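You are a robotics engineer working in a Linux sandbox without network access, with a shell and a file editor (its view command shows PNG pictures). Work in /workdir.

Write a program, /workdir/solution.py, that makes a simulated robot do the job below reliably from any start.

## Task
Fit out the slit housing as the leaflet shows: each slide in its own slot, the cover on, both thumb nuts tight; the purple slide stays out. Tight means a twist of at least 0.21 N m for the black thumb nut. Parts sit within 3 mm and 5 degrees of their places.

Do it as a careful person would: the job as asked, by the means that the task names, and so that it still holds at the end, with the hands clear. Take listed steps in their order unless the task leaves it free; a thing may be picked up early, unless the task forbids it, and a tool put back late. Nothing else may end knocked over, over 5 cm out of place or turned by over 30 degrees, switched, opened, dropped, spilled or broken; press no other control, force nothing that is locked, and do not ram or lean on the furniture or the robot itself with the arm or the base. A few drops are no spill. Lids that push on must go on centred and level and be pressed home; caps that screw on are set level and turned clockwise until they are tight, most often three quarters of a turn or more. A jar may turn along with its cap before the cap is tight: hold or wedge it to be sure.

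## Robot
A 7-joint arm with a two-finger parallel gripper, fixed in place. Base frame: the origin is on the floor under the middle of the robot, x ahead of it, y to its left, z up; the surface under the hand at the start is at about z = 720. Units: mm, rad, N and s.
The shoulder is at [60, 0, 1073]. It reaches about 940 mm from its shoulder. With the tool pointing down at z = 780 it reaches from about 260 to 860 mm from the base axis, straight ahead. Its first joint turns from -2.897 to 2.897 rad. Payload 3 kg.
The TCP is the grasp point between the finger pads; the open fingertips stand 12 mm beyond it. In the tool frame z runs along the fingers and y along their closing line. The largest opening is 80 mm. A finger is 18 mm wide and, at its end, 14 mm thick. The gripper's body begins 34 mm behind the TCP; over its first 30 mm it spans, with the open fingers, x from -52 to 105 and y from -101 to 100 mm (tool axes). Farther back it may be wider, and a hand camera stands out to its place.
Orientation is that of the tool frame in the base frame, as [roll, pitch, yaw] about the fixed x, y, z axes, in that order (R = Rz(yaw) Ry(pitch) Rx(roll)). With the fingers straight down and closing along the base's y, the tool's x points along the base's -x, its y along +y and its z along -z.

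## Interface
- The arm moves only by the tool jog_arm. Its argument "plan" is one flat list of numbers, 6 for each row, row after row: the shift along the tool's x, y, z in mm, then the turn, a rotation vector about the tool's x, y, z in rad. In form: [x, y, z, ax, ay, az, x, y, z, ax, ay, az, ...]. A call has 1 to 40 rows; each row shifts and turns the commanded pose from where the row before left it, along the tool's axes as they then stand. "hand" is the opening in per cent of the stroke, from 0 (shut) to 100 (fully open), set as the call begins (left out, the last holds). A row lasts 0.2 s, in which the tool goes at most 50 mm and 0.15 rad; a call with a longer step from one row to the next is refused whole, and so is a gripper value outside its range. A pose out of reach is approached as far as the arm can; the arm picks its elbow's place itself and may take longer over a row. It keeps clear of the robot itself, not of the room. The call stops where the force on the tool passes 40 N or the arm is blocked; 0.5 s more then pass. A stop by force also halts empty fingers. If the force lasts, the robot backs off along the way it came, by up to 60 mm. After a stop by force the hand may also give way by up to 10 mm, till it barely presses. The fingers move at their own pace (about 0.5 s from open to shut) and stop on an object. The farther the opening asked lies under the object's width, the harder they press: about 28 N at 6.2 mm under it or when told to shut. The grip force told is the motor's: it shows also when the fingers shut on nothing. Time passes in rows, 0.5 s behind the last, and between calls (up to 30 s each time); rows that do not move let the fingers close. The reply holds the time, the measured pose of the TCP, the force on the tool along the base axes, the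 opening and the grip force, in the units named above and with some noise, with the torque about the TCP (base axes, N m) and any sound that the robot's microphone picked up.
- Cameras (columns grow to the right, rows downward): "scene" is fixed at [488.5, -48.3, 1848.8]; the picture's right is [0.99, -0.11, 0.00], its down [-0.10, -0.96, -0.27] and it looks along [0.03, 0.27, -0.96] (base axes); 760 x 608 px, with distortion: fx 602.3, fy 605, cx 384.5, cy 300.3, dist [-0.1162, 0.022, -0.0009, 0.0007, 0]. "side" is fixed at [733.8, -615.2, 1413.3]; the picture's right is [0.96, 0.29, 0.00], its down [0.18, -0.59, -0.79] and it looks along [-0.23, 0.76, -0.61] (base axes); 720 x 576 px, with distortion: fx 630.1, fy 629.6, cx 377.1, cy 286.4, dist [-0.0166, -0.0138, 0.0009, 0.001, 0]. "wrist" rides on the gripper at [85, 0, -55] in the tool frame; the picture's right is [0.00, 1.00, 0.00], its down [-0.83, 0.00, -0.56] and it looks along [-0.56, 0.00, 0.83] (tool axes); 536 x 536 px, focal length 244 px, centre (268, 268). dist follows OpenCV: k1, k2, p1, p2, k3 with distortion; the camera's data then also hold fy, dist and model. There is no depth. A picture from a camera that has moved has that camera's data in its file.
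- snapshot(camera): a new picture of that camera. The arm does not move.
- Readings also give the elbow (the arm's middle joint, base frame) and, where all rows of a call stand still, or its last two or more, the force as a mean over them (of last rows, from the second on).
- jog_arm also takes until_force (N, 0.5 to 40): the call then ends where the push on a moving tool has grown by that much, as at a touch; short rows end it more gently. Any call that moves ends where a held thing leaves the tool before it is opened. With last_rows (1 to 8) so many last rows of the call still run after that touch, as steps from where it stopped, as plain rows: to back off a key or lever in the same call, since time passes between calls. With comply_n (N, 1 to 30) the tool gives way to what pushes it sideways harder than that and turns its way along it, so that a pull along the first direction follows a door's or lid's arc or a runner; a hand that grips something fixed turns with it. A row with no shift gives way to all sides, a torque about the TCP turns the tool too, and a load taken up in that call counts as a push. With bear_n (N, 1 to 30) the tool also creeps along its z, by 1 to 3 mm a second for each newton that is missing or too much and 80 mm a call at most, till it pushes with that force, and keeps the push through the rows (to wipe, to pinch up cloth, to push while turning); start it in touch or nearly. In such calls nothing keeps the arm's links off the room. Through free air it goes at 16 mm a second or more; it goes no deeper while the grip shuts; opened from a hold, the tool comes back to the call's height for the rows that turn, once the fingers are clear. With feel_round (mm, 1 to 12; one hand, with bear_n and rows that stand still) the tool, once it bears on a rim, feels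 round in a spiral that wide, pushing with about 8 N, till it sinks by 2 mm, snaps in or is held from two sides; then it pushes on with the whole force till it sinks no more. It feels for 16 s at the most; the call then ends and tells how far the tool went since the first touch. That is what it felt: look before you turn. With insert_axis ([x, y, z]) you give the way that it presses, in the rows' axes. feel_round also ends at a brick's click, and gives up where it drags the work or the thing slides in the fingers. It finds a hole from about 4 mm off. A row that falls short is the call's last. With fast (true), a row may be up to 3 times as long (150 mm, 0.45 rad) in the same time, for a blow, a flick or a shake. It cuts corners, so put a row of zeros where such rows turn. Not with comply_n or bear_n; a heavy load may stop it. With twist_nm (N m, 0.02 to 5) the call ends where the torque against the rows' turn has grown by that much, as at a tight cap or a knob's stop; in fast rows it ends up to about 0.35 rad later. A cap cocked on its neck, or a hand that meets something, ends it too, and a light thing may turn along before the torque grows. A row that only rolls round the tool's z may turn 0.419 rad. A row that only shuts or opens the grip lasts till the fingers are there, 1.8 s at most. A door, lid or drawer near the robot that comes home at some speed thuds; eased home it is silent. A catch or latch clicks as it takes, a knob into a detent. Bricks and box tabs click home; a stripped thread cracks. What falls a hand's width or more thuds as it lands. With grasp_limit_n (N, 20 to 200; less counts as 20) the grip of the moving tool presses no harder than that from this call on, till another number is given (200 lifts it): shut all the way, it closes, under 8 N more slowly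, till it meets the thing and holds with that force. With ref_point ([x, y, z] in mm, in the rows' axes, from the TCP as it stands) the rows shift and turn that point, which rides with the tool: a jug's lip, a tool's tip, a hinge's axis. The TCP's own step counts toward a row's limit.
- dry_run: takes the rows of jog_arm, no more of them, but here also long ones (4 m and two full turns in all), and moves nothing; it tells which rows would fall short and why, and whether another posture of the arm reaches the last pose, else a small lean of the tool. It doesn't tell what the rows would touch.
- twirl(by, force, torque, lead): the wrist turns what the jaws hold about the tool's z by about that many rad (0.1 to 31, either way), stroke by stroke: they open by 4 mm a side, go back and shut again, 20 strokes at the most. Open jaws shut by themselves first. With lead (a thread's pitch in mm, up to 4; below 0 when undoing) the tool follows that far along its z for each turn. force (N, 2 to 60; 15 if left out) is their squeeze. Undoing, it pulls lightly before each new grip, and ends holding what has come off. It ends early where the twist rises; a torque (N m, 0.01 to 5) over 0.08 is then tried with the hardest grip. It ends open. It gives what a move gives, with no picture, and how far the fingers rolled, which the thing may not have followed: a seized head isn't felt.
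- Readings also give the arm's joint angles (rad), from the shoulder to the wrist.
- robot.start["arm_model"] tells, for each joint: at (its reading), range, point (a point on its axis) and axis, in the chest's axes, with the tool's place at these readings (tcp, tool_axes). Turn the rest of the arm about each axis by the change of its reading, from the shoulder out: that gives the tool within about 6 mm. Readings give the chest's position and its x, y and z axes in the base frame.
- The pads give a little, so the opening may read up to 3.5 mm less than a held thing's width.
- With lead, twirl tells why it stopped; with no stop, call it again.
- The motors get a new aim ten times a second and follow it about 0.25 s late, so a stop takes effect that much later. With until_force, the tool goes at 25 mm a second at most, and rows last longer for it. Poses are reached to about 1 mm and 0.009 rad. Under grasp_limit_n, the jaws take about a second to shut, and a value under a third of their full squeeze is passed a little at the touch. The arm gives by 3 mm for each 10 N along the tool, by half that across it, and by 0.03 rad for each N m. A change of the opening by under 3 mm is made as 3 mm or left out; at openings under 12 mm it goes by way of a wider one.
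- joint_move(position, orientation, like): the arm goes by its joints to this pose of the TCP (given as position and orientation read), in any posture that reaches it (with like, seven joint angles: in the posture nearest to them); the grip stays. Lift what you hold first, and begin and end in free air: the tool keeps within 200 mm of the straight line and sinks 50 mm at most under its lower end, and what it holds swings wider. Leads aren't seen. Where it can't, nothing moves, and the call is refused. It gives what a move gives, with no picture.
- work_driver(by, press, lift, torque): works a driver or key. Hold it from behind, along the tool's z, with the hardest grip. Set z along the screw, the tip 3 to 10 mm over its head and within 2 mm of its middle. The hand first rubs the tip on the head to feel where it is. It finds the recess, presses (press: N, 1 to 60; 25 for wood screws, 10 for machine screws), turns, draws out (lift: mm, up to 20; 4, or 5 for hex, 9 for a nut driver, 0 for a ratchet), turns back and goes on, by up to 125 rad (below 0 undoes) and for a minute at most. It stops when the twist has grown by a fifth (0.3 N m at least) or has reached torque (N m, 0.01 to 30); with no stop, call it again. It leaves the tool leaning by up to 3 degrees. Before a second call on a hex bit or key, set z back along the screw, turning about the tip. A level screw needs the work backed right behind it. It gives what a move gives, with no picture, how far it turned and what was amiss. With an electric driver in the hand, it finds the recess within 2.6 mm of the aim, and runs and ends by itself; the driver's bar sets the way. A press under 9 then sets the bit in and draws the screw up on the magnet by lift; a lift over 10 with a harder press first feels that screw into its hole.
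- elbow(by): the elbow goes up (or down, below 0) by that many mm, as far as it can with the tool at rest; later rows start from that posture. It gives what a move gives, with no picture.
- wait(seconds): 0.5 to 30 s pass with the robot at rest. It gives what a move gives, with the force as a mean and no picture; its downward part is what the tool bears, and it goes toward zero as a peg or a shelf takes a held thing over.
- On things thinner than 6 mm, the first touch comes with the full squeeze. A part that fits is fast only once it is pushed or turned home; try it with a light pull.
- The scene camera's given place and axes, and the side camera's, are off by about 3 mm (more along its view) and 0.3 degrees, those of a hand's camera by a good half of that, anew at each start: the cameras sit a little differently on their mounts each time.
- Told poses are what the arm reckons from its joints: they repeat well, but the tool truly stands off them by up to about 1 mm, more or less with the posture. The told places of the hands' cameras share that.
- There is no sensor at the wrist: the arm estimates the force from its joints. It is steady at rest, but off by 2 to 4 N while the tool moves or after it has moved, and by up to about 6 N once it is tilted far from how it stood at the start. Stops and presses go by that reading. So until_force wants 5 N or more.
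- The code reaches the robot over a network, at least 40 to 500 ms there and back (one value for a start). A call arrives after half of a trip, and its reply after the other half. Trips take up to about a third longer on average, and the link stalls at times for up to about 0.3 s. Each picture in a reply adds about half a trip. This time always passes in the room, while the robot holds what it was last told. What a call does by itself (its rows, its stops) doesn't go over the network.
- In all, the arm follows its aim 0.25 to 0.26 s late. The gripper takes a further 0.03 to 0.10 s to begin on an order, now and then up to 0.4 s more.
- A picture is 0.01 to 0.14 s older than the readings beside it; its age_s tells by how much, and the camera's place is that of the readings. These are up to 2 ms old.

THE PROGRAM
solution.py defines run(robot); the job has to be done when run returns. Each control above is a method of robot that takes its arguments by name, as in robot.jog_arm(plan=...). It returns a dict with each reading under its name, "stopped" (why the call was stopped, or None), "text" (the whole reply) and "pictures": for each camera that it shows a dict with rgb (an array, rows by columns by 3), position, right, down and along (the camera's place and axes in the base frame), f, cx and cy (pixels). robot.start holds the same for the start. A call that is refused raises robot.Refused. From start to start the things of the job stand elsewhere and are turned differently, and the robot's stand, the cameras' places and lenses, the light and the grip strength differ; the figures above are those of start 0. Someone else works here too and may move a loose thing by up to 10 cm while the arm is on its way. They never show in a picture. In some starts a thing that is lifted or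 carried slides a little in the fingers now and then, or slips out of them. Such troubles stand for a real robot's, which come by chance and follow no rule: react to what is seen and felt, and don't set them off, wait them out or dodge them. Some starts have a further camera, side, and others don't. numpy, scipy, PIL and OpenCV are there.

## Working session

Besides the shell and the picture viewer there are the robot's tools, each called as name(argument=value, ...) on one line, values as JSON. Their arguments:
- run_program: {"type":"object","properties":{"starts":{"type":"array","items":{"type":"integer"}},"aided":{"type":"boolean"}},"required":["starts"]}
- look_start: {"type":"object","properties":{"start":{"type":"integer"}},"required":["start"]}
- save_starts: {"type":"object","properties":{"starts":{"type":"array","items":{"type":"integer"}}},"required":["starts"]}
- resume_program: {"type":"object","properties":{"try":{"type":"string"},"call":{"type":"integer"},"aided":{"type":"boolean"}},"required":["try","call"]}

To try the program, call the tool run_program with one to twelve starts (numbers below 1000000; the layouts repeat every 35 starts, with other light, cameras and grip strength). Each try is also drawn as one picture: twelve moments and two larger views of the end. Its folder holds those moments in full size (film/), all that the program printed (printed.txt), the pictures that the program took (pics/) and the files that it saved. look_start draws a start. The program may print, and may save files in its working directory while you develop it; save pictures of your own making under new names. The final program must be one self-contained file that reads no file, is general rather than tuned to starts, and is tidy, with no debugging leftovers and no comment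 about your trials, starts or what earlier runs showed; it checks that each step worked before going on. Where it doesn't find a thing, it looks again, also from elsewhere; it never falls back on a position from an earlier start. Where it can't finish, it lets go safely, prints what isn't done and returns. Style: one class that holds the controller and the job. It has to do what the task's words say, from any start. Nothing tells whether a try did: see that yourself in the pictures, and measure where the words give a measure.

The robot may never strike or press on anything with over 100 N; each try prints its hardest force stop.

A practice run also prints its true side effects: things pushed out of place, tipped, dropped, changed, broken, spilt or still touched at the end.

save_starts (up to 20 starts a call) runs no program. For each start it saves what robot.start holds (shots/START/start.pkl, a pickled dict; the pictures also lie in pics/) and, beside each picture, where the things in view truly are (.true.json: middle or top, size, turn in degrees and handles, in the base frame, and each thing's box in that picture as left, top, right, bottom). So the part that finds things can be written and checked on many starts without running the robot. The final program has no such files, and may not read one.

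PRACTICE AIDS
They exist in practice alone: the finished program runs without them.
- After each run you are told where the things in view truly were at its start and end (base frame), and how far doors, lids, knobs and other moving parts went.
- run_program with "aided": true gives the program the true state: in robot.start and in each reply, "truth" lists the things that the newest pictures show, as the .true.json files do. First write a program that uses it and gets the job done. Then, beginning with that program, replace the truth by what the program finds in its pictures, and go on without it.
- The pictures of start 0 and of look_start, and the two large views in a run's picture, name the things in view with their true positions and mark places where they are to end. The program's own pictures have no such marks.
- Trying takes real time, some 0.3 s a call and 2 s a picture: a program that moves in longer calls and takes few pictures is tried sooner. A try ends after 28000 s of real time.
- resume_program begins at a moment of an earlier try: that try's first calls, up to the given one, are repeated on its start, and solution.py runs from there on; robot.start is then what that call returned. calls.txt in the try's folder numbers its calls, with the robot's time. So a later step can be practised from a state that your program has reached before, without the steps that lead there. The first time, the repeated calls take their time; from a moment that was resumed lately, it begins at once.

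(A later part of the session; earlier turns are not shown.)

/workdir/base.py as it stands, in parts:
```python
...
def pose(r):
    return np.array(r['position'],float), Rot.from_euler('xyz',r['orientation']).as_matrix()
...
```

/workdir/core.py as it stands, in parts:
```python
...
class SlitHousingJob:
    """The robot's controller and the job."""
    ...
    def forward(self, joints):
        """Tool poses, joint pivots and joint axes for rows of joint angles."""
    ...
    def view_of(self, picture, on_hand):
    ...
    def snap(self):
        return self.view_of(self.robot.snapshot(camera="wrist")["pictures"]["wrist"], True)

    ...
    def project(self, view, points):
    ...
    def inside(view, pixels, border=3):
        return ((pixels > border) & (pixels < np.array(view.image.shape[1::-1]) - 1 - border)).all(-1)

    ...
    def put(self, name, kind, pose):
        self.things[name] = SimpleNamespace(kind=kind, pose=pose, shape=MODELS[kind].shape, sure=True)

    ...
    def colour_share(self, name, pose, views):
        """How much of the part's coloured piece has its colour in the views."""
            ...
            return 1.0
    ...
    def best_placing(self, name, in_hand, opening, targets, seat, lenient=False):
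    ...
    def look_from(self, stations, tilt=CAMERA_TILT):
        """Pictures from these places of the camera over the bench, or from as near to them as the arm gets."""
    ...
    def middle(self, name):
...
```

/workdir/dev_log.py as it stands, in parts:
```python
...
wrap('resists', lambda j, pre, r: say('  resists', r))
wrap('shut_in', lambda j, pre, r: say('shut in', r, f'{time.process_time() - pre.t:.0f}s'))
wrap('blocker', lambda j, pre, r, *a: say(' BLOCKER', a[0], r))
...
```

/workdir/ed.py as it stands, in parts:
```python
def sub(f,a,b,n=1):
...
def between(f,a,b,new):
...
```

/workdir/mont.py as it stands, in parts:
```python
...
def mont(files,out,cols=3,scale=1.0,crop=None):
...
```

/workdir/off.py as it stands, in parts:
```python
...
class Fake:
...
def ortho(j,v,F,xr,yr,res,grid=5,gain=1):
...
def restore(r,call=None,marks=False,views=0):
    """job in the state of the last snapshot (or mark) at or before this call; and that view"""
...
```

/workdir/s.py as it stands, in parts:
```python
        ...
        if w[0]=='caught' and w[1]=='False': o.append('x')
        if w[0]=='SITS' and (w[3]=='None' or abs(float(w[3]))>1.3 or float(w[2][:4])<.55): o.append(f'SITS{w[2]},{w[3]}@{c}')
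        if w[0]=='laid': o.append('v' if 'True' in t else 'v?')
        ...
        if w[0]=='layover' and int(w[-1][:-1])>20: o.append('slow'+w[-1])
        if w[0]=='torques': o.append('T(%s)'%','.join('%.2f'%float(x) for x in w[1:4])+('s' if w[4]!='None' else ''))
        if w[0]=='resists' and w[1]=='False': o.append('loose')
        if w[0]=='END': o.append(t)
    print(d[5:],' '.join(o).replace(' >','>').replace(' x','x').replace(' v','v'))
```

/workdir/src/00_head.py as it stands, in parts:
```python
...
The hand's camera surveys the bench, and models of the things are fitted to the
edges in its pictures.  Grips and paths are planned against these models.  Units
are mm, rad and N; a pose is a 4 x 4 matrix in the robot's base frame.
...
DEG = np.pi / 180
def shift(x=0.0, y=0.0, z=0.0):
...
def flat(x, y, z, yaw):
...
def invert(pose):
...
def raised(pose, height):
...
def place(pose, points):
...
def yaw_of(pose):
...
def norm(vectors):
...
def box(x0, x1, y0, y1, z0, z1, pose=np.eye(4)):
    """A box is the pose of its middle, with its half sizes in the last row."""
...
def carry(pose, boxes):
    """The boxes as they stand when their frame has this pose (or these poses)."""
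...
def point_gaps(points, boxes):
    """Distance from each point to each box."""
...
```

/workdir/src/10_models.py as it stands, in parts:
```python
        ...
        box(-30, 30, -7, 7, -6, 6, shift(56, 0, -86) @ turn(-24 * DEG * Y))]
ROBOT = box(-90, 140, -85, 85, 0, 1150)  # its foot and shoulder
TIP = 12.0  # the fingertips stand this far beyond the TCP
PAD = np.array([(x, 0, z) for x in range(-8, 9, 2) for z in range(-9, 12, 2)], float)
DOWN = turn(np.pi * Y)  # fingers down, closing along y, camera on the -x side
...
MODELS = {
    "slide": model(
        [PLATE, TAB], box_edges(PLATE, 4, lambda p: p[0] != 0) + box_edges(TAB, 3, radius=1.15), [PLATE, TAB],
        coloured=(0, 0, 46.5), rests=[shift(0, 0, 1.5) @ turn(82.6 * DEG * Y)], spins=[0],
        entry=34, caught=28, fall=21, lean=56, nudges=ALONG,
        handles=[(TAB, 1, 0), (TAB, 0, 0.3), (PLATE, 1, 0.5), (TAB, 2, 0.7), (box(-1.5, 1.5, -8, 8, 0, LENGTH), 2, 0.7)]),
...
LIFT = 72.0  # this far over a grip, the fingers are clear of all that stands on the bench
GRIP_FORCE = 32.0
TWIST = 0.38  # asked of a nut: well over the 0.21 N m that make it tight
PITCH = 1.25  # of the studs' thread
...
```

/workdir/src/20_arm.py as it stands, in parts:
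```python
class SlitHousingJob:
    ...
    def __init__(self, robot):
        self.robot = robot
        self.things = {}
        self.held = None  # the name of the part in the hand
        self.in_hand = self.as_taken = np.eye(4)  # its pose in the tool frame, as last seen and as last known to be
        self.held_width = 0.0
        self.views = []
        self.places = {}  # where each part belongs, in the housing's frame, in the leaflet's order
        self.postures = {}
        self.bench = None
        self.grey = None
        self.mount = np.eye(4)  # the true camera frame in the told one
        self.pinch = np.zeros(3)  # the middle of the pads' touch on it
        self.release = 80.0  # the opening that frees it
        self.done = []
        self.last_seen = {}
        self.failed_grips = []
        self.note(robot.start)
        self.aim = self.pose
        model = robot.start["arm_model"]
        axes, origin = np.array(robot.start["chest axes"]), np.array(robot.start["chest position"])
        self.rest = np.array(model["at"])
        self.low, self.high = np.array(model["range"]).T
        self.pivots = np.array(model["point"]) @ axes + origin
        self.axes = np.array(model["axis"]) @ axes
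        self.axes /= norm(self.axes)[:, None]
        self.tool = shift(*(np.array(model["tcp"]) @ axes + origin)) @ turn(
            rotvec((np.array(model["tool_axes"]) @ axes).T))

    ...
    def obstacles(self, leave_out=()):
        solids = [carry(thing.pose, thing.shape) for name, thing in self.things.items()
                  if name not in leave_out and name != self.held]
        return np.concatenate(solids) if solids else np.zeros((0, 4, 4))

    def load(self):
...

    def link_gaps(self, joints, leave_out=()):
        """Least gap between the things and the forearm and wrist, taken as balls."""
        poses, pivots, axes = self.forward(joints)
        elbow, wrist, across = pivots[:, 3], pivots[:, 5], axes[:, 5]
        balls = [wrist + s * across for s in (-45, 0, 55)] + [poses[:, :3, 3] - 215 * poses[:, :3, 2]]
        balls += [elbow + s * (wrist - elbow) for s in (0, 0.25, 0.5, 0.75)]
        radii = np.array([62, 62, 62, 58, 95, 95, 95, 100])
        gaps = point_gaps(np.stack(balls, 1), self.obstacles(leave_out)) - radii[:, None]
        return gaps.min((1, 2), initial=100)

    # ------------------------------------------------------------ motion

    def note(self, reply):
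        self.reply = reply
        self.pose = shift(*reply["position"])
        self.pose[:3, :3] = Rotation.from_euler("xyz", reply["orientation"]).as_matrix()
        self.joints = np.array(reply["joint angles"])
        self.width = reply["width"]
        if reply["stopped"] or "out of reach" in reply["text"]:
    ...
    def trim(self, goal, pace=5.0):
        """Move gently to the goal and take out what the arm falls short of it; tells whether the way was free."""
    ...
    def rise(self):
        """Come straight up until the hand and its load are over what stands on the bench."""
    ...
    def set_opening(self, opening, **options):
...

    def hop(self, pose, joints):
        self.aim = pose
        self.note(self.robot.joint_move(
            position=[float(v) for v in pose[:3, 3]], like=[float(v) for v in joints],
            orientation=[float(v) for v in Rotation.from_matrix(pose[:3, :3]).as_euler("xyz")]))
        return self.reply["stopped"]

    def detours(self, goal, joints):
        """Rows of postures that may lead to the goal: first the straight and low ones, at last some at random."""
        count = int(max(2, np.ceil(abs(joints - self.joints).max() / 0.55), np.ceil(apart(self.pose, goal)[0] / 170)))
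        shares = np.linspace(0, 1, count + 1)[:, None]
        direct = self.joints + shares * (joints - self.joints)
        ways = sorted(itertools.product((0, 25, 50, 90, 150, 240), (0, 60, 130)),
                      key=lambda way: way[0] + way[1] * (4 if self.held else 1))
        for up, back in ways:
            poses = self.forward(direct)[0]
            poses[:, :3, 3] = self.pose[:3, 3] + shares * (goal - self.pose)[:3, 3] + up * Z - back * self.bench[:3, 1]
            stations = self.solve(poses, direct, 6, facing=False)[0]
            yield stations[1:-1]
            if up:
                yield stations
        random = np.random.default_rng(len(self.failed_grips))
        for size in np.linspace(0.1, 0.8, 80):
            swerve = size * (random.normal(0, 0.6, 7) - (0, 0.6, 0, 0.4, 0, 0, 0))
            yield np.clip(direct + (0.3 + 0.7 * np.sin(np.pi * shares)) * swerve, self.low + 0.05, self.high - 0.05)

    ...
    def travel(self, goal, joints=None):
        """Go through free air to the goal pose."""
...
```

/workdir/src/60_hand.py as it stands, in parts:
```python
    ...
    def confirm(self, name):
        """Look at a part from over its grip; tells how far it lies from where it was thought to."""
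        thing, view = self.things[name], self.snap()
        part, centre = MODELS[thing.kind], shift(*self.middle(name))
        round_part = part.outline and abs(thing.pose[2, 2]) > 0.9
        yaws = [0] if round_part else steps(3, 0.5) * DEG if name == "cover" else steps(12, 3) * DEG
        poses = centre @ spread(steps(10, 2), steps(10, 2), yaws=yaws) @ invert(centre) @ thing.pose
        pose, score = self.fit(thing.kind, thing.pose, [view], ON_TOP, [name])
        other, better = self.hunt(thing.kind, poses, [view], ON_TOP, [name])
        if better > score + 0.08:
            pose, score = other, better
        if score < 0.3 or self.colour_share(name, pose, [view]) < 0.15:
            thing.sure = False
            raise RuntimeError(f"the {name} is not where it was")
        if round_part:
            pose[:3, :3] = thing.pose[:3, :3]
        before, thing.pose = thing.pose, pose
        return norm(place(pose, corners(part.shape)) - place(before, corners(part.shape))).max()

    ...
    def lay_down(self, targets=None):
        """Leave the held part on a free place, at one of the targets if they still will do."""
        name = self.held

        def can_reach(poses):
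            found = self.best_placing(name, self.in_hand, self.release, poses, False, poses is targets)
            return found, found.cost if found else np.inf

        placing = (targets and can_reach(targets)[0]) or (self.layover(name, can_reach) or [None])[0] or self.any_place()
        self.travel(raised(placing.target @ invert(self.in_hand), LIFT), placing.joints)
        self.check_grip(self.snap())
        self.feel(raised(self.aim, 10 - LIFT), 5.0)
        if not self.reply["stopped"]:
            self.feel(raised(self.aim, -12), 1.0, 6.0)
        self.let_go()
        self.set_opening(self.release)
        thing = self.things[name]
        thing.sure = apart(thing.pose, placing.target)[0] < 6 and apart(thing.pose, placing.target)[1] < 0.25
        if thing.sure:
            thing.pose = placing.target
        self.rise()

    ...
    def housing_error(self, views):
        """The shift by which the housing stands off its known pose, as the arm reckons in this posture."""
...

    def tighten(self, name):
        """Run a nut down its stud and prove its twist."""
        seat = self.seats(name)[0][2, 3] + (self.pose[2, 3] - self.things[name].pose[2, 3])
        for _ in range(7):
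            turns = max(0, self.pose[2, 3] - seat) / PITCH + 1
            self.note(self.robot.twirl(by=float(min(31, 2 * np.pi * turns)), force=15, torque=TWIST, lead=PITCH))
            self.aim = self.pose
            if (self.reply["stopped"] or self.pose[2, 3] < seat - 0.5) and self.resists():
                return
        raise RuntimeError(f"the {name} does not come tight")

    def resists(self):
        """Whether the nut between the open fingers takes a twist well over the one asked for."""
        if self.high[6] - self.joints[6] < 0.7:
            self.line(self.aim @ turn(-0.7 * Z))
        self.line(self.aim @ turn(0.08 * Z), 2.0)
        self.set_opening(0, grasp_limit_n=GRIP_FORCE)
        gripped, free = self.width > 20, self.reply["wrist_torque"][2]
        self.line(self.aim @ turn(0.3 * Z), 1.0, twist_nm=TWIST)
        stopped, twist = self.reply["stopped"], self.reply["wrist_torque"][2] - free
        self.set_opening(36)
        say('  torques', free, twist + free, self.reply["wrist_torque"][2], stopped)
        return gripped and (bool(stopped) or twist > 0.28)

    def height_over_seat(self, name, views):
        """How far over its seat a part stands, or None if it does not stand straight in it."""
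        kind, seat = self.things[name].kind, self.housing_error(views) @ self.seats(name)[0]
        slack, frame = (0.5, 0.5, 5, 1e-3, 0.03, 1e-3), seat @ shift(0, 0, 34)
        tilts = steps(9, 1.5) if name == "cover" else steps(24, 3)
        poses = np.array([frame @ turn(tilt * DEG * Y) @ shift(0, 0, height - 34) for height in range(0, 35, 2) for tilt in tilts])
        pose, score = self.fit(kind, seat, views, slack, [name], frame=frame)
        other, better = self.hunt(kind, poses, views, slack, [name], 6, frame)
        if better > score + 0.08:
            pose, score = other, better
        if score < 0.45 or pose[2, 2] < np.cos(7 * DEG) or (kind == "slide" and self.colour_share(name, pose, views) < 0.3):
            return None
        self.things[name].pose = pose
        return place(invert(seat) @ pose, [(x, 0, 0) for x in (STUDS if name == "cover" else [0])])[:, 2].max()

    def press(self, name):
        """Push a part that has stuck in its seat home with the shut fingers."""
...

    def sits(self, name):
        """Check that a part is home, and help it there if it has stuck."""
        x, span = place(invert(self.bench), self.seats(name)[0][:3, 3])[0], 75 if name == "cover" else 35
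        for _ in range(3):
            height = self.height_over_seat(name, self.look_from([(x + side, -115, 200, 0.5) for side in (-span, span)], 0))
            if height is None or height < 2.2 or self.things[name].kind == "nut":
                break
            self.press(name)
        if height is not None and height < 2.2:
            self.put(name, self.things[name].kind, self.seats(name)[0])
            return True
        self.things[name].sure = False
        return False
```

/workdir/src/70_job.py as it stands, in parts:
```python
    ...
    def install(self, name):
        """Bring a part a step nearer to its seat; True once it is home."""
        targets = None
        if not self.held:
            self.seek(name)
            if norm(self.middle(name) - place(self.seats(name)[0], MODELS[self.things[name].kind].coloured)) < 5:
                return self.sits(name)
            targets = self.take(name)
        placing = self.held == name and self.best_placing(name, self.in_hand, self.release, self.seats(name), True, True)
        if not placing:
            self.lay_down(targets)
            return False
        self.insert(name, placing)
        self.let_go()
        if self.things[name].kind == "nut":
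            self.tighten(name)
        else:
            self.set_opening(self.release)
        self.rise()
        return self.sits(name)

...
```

View /workdir/v/a.png

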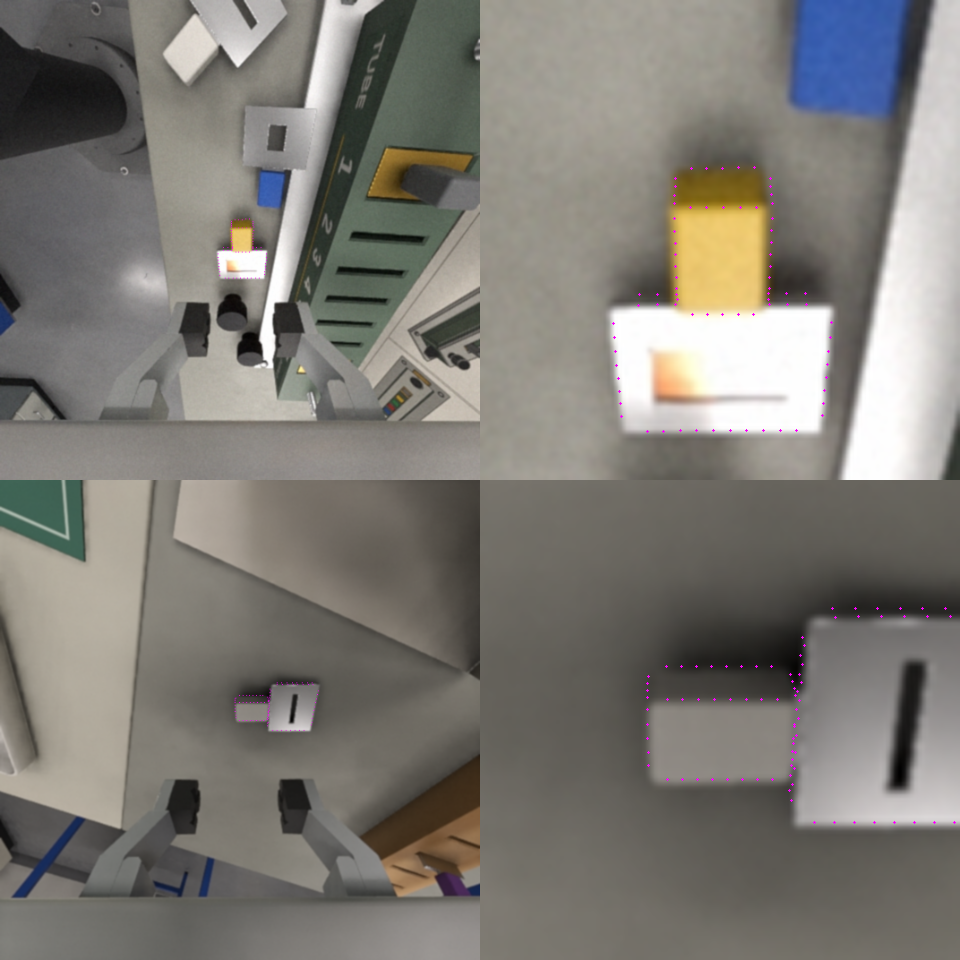

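```bash
cd /workdir && export OMP_NUM_THREADS=1 OPENBLAS_NUM_THREADS=1 && ls runs/018_start2/film | head -30; cat > t13.py <<'E'
from off import *
j,v=restore('018_start2',127)
for q in ([2.29,1.09,-1.21,2.25,.33,.81,1.62],[2.31,1.14,-1.22,2.24,.36,.81,1.63]):
    P,pv,ax=j.forward(np.array([q])); print(pv[0].round(0).tolist()); print(place(invert(j.bench),pv[0]).round(0).tolist())
j,v=restore('018_start1',144)
for q in ([2.45,.95,-1.4,2.52,.32,.65,1.62],[2.34,.98,-1.24,2.49,.33,.6,1.62]):
    P,pv,ax=j.forward(np.array([q])); print(pv[0].round(0).tolist());print(place(invert(j.bench),pv[0]).round(0).tolist())
f=sorted(glob.glob('runs/018_start2/film/*'))
print(f)
E
python3 t13.py
```

```text
00_0s.png
01_7s.png
02_23s.png
03_49s.png
04_66s.png
05_81s.png
06_99s.png
07_111s.png
08_136s.png
09_155s.png
10_188s.png
11_210s.png
[[60.0, 0.0, 1073.0], [60.0, 0.0, 1073.0], [-125.0, 211.0, 1219.0], [-75.0, 272.0, 1193.0], [237.0, 413.0, 1002.0], [237.0, 413.0, 1002.0], [350.0, 419.0, 921.0]]
[[-38.0, -502.0, 354.0], [-38.0, -502.0, 354.0], [-318.0, -484.0, 500.0], [-326.0, -406.0, 474.0], [-205.0, -85.0, 283.0], [-205.0, -85.0, 283.0], [-130.0, -1.0, 202.0]]
[[60.0, 0.0, 1073.0], [60.0, 0.0, 1073.0], [-134.0, 212.0, 1205.0], [-84.0, 273.0, 1179.0], [232.0, 417.0, 997.0], [232.0, 417.0, 997.0], [348.0, 424.0, 920.0]]
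[[-38.0, -502.0, 354.0], [-38.0, -502.0, 354.0], [-325.0, -489.0, 486.0], [-333.0, -411.0, 460.0], [-212.0, -86.0, 278.0], [-212.0, -86.0, 278.0], [-135.0, 1.0, 201.0]]
[[60.0, 0.0, 1073.0], [60.0, 0.0, 1073.0], [-138.0, 164.0, 1257.0], [-92.0, 232.0, 1245.0], [234.0, 334.0, 1052.0], [234.0, 334.0, 1052.0], [350.0, 347.0, 978.0]]
[[-88.0, -452.0, 354.0], [-88.0, -452.0, 354.0], [-344.0, -476.0, 538.0], [-360.0, -396.0, 526.0], [-201.0, -93.0, 332.0], [-201.0, -93.0, 332.0], [-128.0, -2.0, 258.0]]
[[60.0, 0.0, 1073.0], [60.0, 0.0, 1073.0], [-123.0, 189.0, 1249.0], [-77.0, 254.0, 1227.0], [236.0, 337.0, 1004.0], [236.0, 337.0, 1004.0], [349.0, 348.0, 925.0]]
[[-88.0, -452.0, 354.0], [-88.0, -452.0, 354.0], [-351.0, -448.0, 530.0], [-364.0, -369.0, 507.0], [-202.0, -90.0, 285.0], [-202.0, -90.0, 285.0], [-130.0, -2.0, 206.0]]
['runs/018_start2/film/00_0s.png', 'runs/018_start2/film/01_7s.png', 'runs/018_start2/film/02_23s.png', 'runs/018_start2/film/03_49s.png', 'runs/018_start2/film/04_66s.png', 'runs/018_start2/film/05_81s.png', 'runs/018_start2/film/06_99s.png', 'runs/018_start2/film/07_111s.png', 'runs/018_start2/film/08_136s.png', 'runs/018_start2/film/09_155s.png', 'runs/018_start2/film/10_188s.png', 'runs/018_start2/film/11_210s.png']
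```

View /workdir/runs/018_start2/film/10_188s.png

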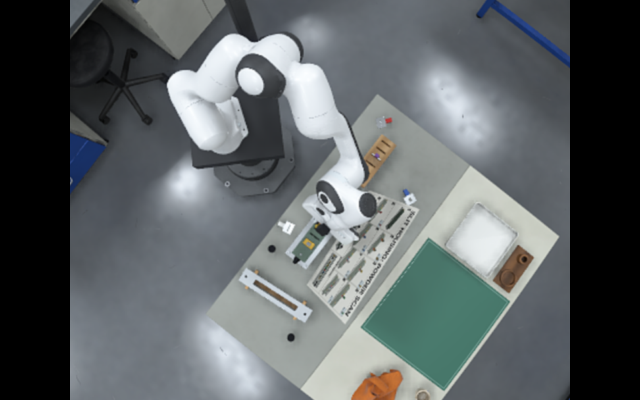

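```bash
cd /workdir && export OMP_NUM_THREADS=1 OPENBLAS_NUM_THREADS=1 && cat > t13.py <<'E'
from off import *
ims=[]
for r in ('018_start1','018_start2','018_start3','018_start6','018_start7','018_start9'):
    f=sorted(glob.glob(f'runs/{r}/film/*'))[0]; im=cv2.imread(f)[:,70:570].copy(); cv2.putText(im,r,(3,14),0,.5,(0,255,255)); ims.append(im)
mont(ims,'v/a.png',3)
E
python3 t13.py; ls shots/2/pics; cat shots/2/pics/000_scene.json | head -c 600
```

```text
000_scene.json
000_scene.png
000_scene.true.json
000_side.json
000_side.png
000_side.true.json
000_wrist.json
000_wrist.png
000_wrist.true.json
{"position": [455.4, 322.9, 2240.0], "right": [0.1225, 0.9925, 0.0], "down": [0.9895, -0.1221, -0.0777], "along": [-0.0771, 0.0095, -0.997], "f": 616.1, "cx": 384.5, "cy": 300.3, "fy": 618.9, "dist": [-0.1162, 0.022, -0.0009, 0.0007, 0], "model": "radial", "age_s": 0.076}
```

View /workdir/v/a.png

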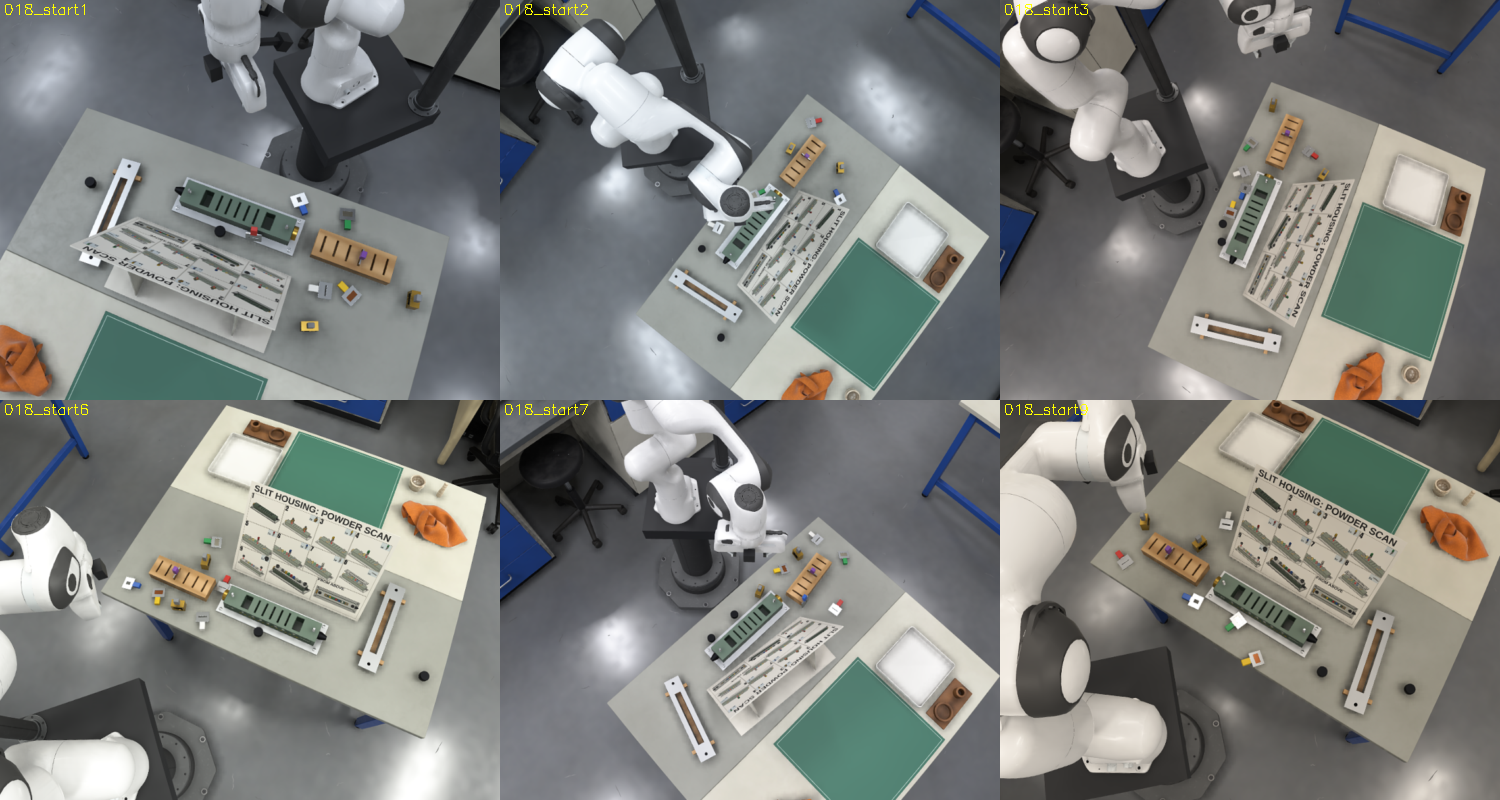

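```bash
cd /workdir && export OMP_NUM_THREADS=1 OPENBLAS_NUM_THREADS=1 && cat > t13.py <<'E'
from off import *
ims=[]
for n in range(35):
    j=SlitHousingJob(Fake(n)); v=j.view_of(j.robot.start['pictures']['scene'],False)
    if j.inside(v,j.project(v,np.array([[-150,170,740.]])),20)[0] and len(ims)<6:
        im=ortho(j,v,shift(0,0,740),(-350,250),(-250,350),1.5,100,1.8); cv2.putText(im,str(n),(30,34),0,.5,(0,255,255)); ims.append(im)
        print(n,v.told[:3,3])
mont(ims,'v/a.png',3)
E
python3 t13.py
```

```text
0 [ 488.5  -48.3 1848.8]
1 [ 539.2  588.6 1787.2]
2 [ 455.4  322.9 2240. ]
3 [ 589.7  227.6 1813.5]
4 [ 238.4  678.8 1815.1]
6 [ 404.4  -84.6 1818.4]
```

View /workdir/v/a.png

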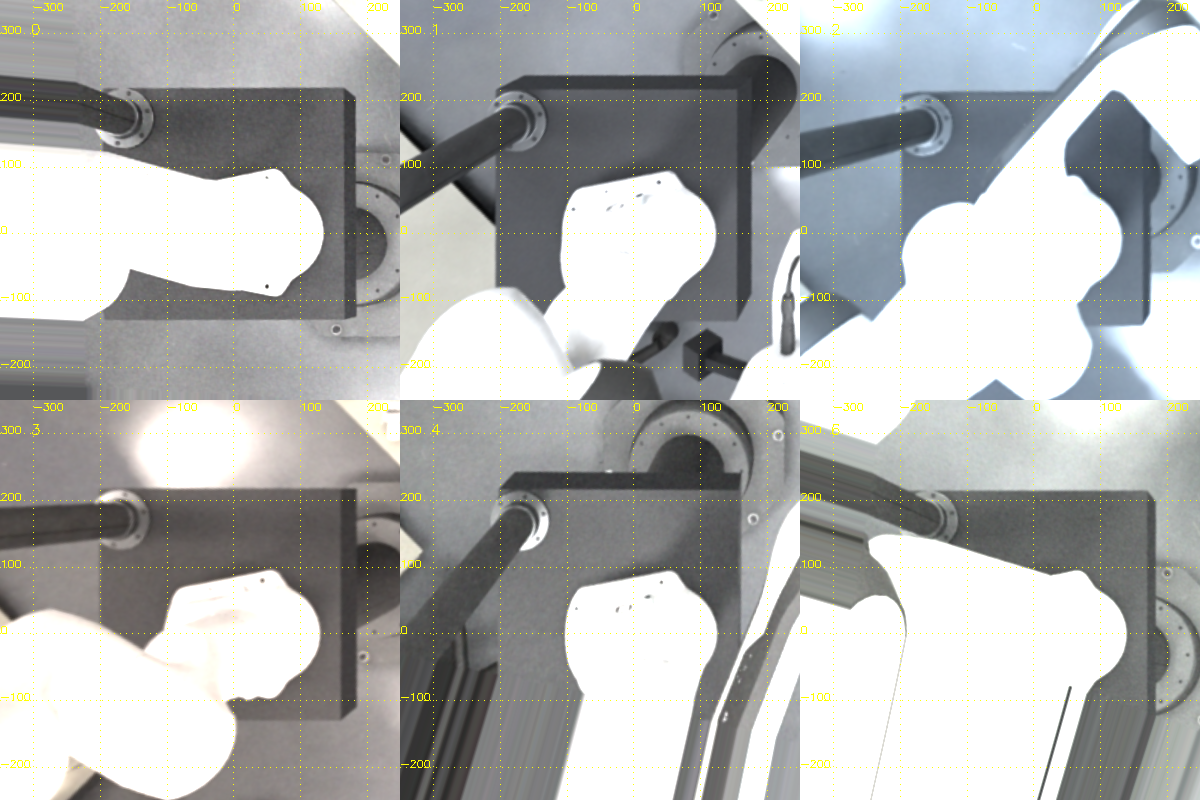

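```bash
cd /workdir && for s in 1 9 6; do echo == $s; sed -n '/PICK fnut/,$p' runs/018_start$s/dev.txt | grep -v "housing\|resists\|find\|looked" | cut -c1-170 | awk '!/SITS/ || c++<2' | head -52; done
```

```text
== 1
[421] PICK fnut (24.0,58.9,29.7) w27 o41 lean0 cost0.5
[425]  confirm fnut 0.65/0.65 moved 0.6 [-0.5 -0.2 -0. ]
[434]   grip 0.62/0.65 (-0.1,0.0,0.1|-0.0,-0.0,0.0) 
[434] INSERT fnut lean0 cam+0.0 h0 cost0.0
[437]   grip 0.44/0.62 (-2.1,0.0,-0.1|-0.0,9.0,-0.0) 
[443]   stop feel insert r 7: touch 816.5 -0.05
[443]   caught False (-0.1,-0.2,11.7|-0.0,0.2,-0.1)
[445]   grip 0.61/0.65 (-0.6,0.1,-0.5|-0.0,-0.0,0.0) 
[449]   stop feel insert r 8: touch 815.3 -0.03
[449]   caught False (-1.3,-0.9,11.1|0.0,0.1,-0.0)
[451]   grip 0.63/0.67 (-0.0,0.0,-0.0|-0.0,-0.0,0.0) 
[455]   stop feel insert r 7: touch 816.3 0.04
[455]   caught False (0.8,0.8,12.1|0.0,0.1,-0.0)
[457]   grip 0.62/0.64 (0.2,-0.0,0.2|-0.0,0.0,0.0) 
[463]   stop feel insert r 9: touch 816.1 -0.14
[463]   caught False (0.4,-0.9,11.7|-0.1,-0.2,0.0)
[465]   grip 0.65/0.65 (-0.0,0.0,-0.1|0.0,-0.0,0.0) 
[471]   stop feel insert r 11: touch 813.5 0.07
[471]   caught True (-1.0,0.8,9.2|0.0,0.2,-0.0)
[472]   grip 0.67/0.67 (0.0,-0.0,-0.0|0.0,0.0,-0.0) 
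[472]   caught True (-1.0,0.8,9.2|0.0,0.3,-0.0)
[473]   twirl 31.0 17.034 8 821.4 0.0 the grip shut on nothing
[477]   torques -0.02 -0.07 -0.07 None
[478]   twirl 31.0 0.0 0 820.8 0.0 the jaws are shut, and hold nothing
[482]   torques -0.04 0.049999999999999996 0.02 None
[483]   twirl 31.0 0.0 0 821.6 0.0 the jaws are shut, and hold nothing
[487]   torques 0.05 -0.10000000000000002 -0.03 None
[488]   twirl 31.0 0.0 0 821.4 0.0 the jaws are shut, and hold nothing
[492]   torques 0.02 -0.030000000000000002 -0.04 None
[493]   twirl 31.0 0.0 0 821.3 0.0 the jaws are shut, and hold nothing
[497]   torques 0.01 -0.13 -0.14 None
[498]   twirl 31.0 0.0 0 821.3 0.0 the jaws are shut, and hold nothing
[502]   torques -0.13 -0.07 -0.06 None
[503]   twirl 31.0 0.0 0 821.5 0.0 the jaws are shut, and hold nothing
[507]   torques -0.01 -0.14 -0.13 None
[507] SETBACK the first nut does not come tight
[525]  SITS fnut 0.68/0.68 4.0
[540]  SITS fnut 0.68/0.68 4.3
[648] END 8 cpu 76s clock 1142s
== 9
[448] PICK fnut (223.8,-62.2,23.7) w27 o41 lean0 cost0.4
[453]  confirm fnut 0.59/0.59 moved 0.2 [-0.2  0.2 -0. ]
[462]   grip 0.47/0.51 (-0.2,-0.0,-0.1|0.0,-0.0,0.0) 
[462] INSERT fnut lean0 cam+0.0 h0 cost0.0
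[466]   grip 0.56/0.61 (0.2,0.1,0.4|-0.0,0.0,-0.0) 
[471]   stop feel insert r 11: touch 807.9 0.16
[471]   caught True (0.6,0.7,7.4|0.1,-0.2,-0.0)
[472]   grip 0.52/0.59 (0.1,-0.0,-0.1|0.0,0.0,0.0) 
[472]   caught True (0.5,0.7,7.5|0.1,-0.2,-0.0)
[473]   twirl 31.0 18.85 7 804.0 41.8 None
[474]   twirl 24.6 15.708 6 801.8 41.8 None
[475]   twirl 13.6 13.579 6 801.6 41.8 None
[476]   twirl 12.6 9.966 9 804.4 41.4 the twist at the wrist rose to the torque asked for
[480]   torques 0.14 0.42 0.27 None
[481]   twirl 27.1 11.205 7 805.0 41.4 the twist at the wrist rose to the torque asked for
[485]   torques -0.02 0.15 0.21 stopped in row 9: the torque grew by the amount asked; the commanded pose is now the measured one
[493]  SITS fnut 0.63/0.63 -0.6
[493] PICK snut (447.3,23.0,23.7) w27 o41 lean0 cost0.2
[499]  confirm snut 0.61/0.61 moved 1.4 [-1.1  0.8 -0. ]
[505]   grip 0.55/0.61 (-0.7,-0.0,0.3|-0.0,3.9,-0.0) 
[505] INSERT snut lean4 cam-0.1 h0 cost0.0
[511]   grip 0.27/0.63 (-3.0,-0.0,0.7|0.0,7.4,0.0) 
[516]   stop feel insert r 12: touch 807.9 0.26
[516]   caught True (1.0,-0.2,7.8|-0.0,0.1,0.2)
[517]   grip 0.45/0.45 (0.0,0.0,0.1|-0.0,0.0,-0.0) 
[517]   caught True (0.9,-0.2,7.8|-0.0,0.1,0.2)
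[518]   twirl 31.0 20.089 7 820.7 0.0 the grip shut on nothing
[522]   torques 0.16 0.05 0.09 None
[523]   twirl 31.0 0.0 0 820.8 0.0 the jaws are shut, and hold nothing
[527]   torques 0.22 0.24 0.24 None
[528]   twirl 31.0 0.0 0 820.9 0.0 the jaws are shut, and hold nothing
[533]   torques 0.24 0.24 0.23 None
[534]   twirl 31.0 0.0 0 820.8 0.0 the jaws are shut, and hold nothing
[538]   torques 0.02 0.15 0.16 None
[539]   twirl 31.0 0.0 0 820.9 0.0 the jaws are shut, and hold nothing
[544]   torques 0.19 0.18 0.18 None
[545]   twirl 31.0 0.0 0 820.9 0.0 the jaws are shut, and hold nothing
[549]   torques 0.29 0.23 0.22 None
[550]   twirl 31.0 0.0 0 820.9 0.0 the jaws are shut, and hold nothing
[555]   torques 0.17 0.37 0.39 None
[555] SETBACK the second nut does not come tight
[575]  SITS snut 0.61/0.61 3.8
[706] END 9 cpu 69s clock 1571s
== 6
[343] PICK fnut (-17.2,-62.2,24.5) w27 o41 lean0 cost0.4
[350]  confirm fnut 0.71/0.71 moved 0.6 [ 0.1  0.5 -0. ]
[359]   grip 0.40/0.51 (-0.3,-0.0,-0.2|0.0,-0.0,-0.0) 
[359] INSERT fnut lean0 cam+0.0 h0 cost0.0
[363]   grip 0.47/0.58 (-0.1,0.0,-0.1|-0.0,-0.0,0.0) 
[368]   stop feel insert r 9: touch 808.1 -0.07
[368]   caught True (-0.4,-0.0,8.8|-0.2,-0.1,-0.2)
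[369]   grip 0.50/0.53 (0.2,0.0,0.4|-0.0,0.0,-0.0) 
[369]   caught True (-0.2,-0.0,8.4|-0.2,-0.1,-0.2)
[370]   twirl 31.0 19.722 7 805.3 42.9 None
[371]   twirl 31.0 15.708 6 802.5 41.8 None
[372]   twirl 18.4 2.74 4 803.4 41.5 the twist at the wrist rose to the torque asked for
[376]   torques 0.04 -0.049999999999999996 -0.03 stopped in row 3: the torque grew by the amount asked; the commanded pose is now the measured one
[385]  SITS fnut 0.68/0.68 -0.7
[385]  layover snut (240.0,-75.0,0.0) 2s
[385] PICK snut (470.3,16.2,22.2) w27 o41 lean30 cost1.7
[391]  confirm snut 0.64/0.64 moved 0.5 [ 0.2 -0.4 -0. ]
[400]   grip 0.53/0.57 (-0.3,-0.1,-0.4|0.0,0.0,-0.0) 
[406]   grip 0.54/0.55 (0.1,0.1,0.2|-0.0,-0.0,0.0) 
[410]  laid down {'snut': ('(240.0,-75.0,0.0)', np.True_)}
[410] PICK snut (240.0,-75.0,23.7) w27 o41 lean0 cost0.2
[413]  confirm snut 0.64/0.64 moved 1.0 [ 1.  -0.3 -0. ]
[422]   grip 0.52/0.58 (-0.2,-0.0,-0.2|0.0,-0.0,-0.0) 
[422] INSERT snut lean0 cam+0.0 h0 cost0.0
[425]   grip 0.40/0.53 (5.3,-0.1,0.3|-0.0,-16.0,-0.0) 
[425] SETBACK the second nut has shifted too far in the fingers
[425]  layover snut (240.0,-75.0,0.0) 1s
[431]   grip 0.54/0.58 (0.0,0.0,-0.1|0.0,0.0,0.0) 
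[433]   stop feel lay_down r 10: touch 745.6 0.03
[435]  laid down {'snut': ('(240.0,-75.0,0.0)', np.True_)}
[435] PICK snut (240.0,-75.0,23.7) w27 o41 lean0 cost0.2
[438]  confirm snut 0.68/0.69 moved 2.7 [-2.7  0.5 -0. ]
[447]   grip 0.46/0.62 (-2.4,-0.1,-0.2|0.0,5.9,0.0) 
[447] INSERT snut lean6 cam-0.1 h0 cost0.0
[450]   grip 0.47/0.48 (0.0,0.0,-0.0|-0.0,-0.0,-0.0) 
[455]   stop feel insert r 12: touch 807.4 -0.02
[455]   caught True (0.8,-0.3,8.2|0.2,-0.2,-0.4)
[456]   grip 0.50/0.62 (-0.5,-0.0,-0.1|0.0,4.9,-0.0) 
[456]   caught True (-0.8,-0.3,8.2|0.2,4.7,-0.4)
[457]   twirl 31.0 17.802 7 804.3 42.3 None
[458]   twirl 31.0 15.708 6 801.0 42.3 None
[459]   twirl 15.6 9.809 8 804.5 42.3 the twist at the wrist rose to the torque asked for
[463]   torques -0.02 -0.06 -0.09 stopped in row 11: the torque grew by the amount asked; the commanded pose is now the measured one
[471]  SITS snut 0.68/0.68 -0.3
[474] END 10 cpu 87s clock 1095s
```

```bash
cd /workdir && export OMP_NUM_THREADS=1 OPENBLAS_NUM_THREADS=1 && cat ed.py && python3 - <<'E'
from ed import *
sub('10_models.py','''ROBOT = box(-90, 140, -85, 85, 0, 1150)  # its foot and shoulder
''','''ROBOT = box(-90, 140, -85, 85, 0, 1150)  # its foot and shoulder
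STAND = np.array([box(-205, 165, -130, 215, 700, 742), box(-190, -140, 145, 195, 740, 1300)])  # its plate and post
''')
sub('20_arm.py','''        self.failed_grips = []
''','''        self.failed_grips = []
        self.barred = []  # postures that the robot has refused
''')
sub('20_arm.py','''        solids = [carry(thing.pose, thing.shape) for name, thing in self.things.items()
                  if name not in leave_out and name != self.held]
        return np.concatenate(solids) if solids else np.zeros((0, 4, 4))
''','''        return np.concatenate([STAND] + [carry(thing.pose, thing.shape) for name, thing in self.things.items()
                                         if name not in leave_out and name != self.held])
''')
between('20_arm.py','    def link_gaps','    # ------------------------------------------------------------ motion','''    def link_gaps(self, joints, leave_out=()):
        """Least gap between the things and the arm's links, taken as balls; refused postures count as touching."""
        poses, pivots, axes = self.forward(joints)
        shoulder, upper, elbow, wrist = pivots[:, 1], pivots[:, 2], pivots[:, 3], pivots[:, 5]
        balls = [wrist + s * axes[:, 5] for s in (-45, 0, 55)] + [poses[:, :3, 3] - 215 * poses[:, :3, 2]]
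        balls += [elbow + s * (wrist - elbow) for s in (0, 0.25, 0.5, 0.75)]
        balls += [shoulder + s * (upper - shoulder) for s in (0.5, 0.75, 1)]
        radii = np.array([62, 62, 62, 58, 95, 95, 95, 100, 80, 80, 80])
        gaps = (point_gaps(np.stack(balls, 1), self.obstacles(leave_out)) - radii[:, None]).min((1, 2), initial=100)
        for barred in self.barred:
            gaps = np.minimum(gaps, 150 * (abs(joints - barred).max(1) - 0.15))
        return gaps

''')
between('20_arm.py','    def hop(','    def detours','''    def hop(self, pose, joints):
        try:
            reply = self.robot.joint_move(
                position=[float(v) for v in pose[:3, 3]], like=[float(v) for v in joints],
                orientation=[float(v) for v in Rotation.from_matrix(pose[:3, :3]).as_euler("xyz")])
        except self.robot.Refused:
            self.barred.append(joints)
            self.postures = {}
            raise
        self.aim = pose
        self.note(reply)
        return self.reply["stopped"]

''')
sub('60_hand.py','''        if score < 0.3 or self.colour_share(name, pose, [view]) < 0.15:
''','''        if score < (0.3 if self.colour_share(name, pose, [view]) > 0.15 else 0.5):
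''')
between('60_hand.py','    def tighten','    def height_over_seat','''    def tighten(self, name):
        """Run a nut down the stud that it sits on; it is tight when the twist has stopped the hand twice in a row."""
        seats = self.seats(name)
        placing = self.best_placing(name, invert(NUT_GRIP), NUT_OPENING, seats, True, lenient=True)
        if placing is None:
            raise RuntimeError(f"there is no room to turn the {name}")
        self.set_opening(NUT_OPENING, grasp_limit_n=GRIP_FORCE)
        self.travel(raised(placing.target @ NUT_GRIP, LIFT), placing.joints)
        centre = (self.housing_error([self.snap()]) @ seats[0] @ NUT_GRIP)[:3, 3]
        stops = 0
        for _ in range(8):
            if self.width < NUT_OPENING - 6:
                self.set_opening(NUT_OPENING)
            if not self.trim(flat(*centre, yaw_of(self.pose) + np.pi) @ DOWN, 3.0):
                break
            self.note(self.robot.twirl(by=31.0, force=25, torque=TWIST, lead=PITCH))
            self.aim = self.pose
            stops = stops + 1 if "rose" in (self.reply["stopped"] or "") else 0
            if stops == 2:
                break
        self.set_opening(NUT_OPENING)
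        self.rise()
        return stops == 2

''')
sub('60_hand.py','''        if score < 0.45 or pose[2, 2] < np.cos(7 * DEG) or (kind == "slide" and self.colour_share(name, pose, views) < 0.3):
''','''        coloured = kind != "slide" or self.colour_share(name, pose, views) > 0.3
        if score < (0.45 if coloured else 0.55) or pose[2, 2] < np.cos(7 * DEG):
''')
between('60_hand.py','    def sits','@@END@@' if False else None,'') if False else None
s=open('src/60_hand.py').read(); i=s.index('    def sits')
s=s[:i]+'''    def sits(self, name):
        """Check that a part is home; press it there if it has stuck, or tighten it if it is a nut."""
        kind = self.things[name].kind
        x, span = place(invert(self.bench), self.seats(name)[0][:3, 3])[0], 75 if name == "cover" else 35
        fast = kind != "nut"
        for tries_left in (3, 2, 1, 0):
            height = self.height_over_seat(name, self.look_from([(x + side, -115, 200, 0.5) for side in (-span, span)], 0))
            if height is not None and height < 2.2 and fast:
                self.put(name, kind, self.seats(name)[0])
                return True
            if height is None or not tries_left:
                break
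            if kind == "nut":
                fast = self.tighten(name)
            else:
                self.press(name)
        self.things[name].sure = False
        return False
'''
open('src/60_hand.py','w').write(s)
sub('10_models.py','''TWIST = 0.38''','''NUT_GRIP, NUT_OPENING = shift(0, 0, 24) @ DOWN, 42.0  # the tool over a nut's seat, to turn it
TWIST = 0.36''')
sub('70_job.py','''            if norm(self.middle(name) - place(self.seats(name)[0], MODELS[self.things[name].kind].coloured)) < 5:
                return self.sits(name)
''','''            off = place(invert(self.seats(name)[0]), self.middle(name)) - MODELS[self.things[name].kind].coloured
            if norm(off[:2]) < 5 and -5 < off[2] < 25 and self.sits(name):
                return True
''')
sub('70_job.py','''        if self.things[name].kind == "nut":
            self.tighten(name)
        else:
            self.set_opening(self.release)
''','''        self.set_opening(self.release)
''')
E
sed -i "/wrap('resists'/d" dev_log.py; sed -i "s/^wrap('shut_in'/wrap('tighten', lambda j, pre, r, n: say('  tight', r))\nwrap('shut_in'/" dev_log.py
python3 - <<'E'
s=open('/workdir/s.py').read()
s=s.replace("""        if w[0]=='torques': o.append('T(%s)'%','.join('%.2f'%float(x) for x in w[1:4])+('s' if w[4]!='None' else ''))
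        if w[0]=='resists' and w[1]=='False': o.append('loose')
""","""        if w[0]=='twirl': o.append('t%.0f'%float(w[2])+('' if w[6]=='None' else 's' if 'rose' in t else '['+' '.join(w[6:12])+']'))
        if w[0]=='tight' and w[1]=='False': o.append('LOOSE')
""")
s=s.replace("float(w[2][:4])<.55)","float(w[2][-4:])<.55)")
open('/workdir/s.py','w').write(s)
E
sh build.sh; python3 t12.py 2>&1 | head -8
```

```text
def sub(f,a,b,n=1):
    f='/workdir/src/'+f; s=open(f).read(); assert s.count(a)>=1,(f,a); open(f,'w').write(s.replace(a,b) if n==0 else s.replace(a,b,n))
def between(f,a,b,new):
    f='/workdir/src/'+f; s=open(f).read(); i=s.index(a); k=s.index(b,i+1) if b else len(s); open(f,'w').write(s[:i]+new+s[k:])
123 now [ 0.84  0.3  -0.    2.43 -0.3   0.95 -0.22] [336.4 255.4 809.7]
    [ 0.78  0.26  0.11  2.39 -0.42  1.04 -0.7 ] [345.48 271.81 840.64] z [-0.03 -0.56 -0.83] gap [100.]
    [ 0.72  0.29  0.21  2.34 -0.55  1.1  -1.19] [354.55 288.22 846.57] z [ 0.08 -0.6  -0.8 ] gap [100.]
    [ 0.66  0.32  0.32  2.3  -0.68  1.16 -1.67] [363.63 304.62 852.51] z [ 0.19 -0.62 -0.76] gap [100.]
    [ 0.6   0.36  0.42  2.26 -0.81  1.22 -2.15] [372.7  321.03 858.45] z [ 0.29 -0.62 -0.73] gap [100.]
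    [ 0.54  0.4   0.52  2.22 -0.94  1.28 -2.64] [381.78 337.44 864.38] z [ 0.4  -0.61 -0.69] gap [100.]
    [ 0.48  0.44  0.62  2.19 -1.07  1.34 -3.12] [390.85 353.85 870.32] z [ 0.49 -0.58 -0.65] gap [100.]
    [ 0.41  0.55  0.7   2.15 -1.2   1.37 -3.61] [399.93 370.26 851.26] z [ 0.54 -0.54 -0.64] gap [100.]
```

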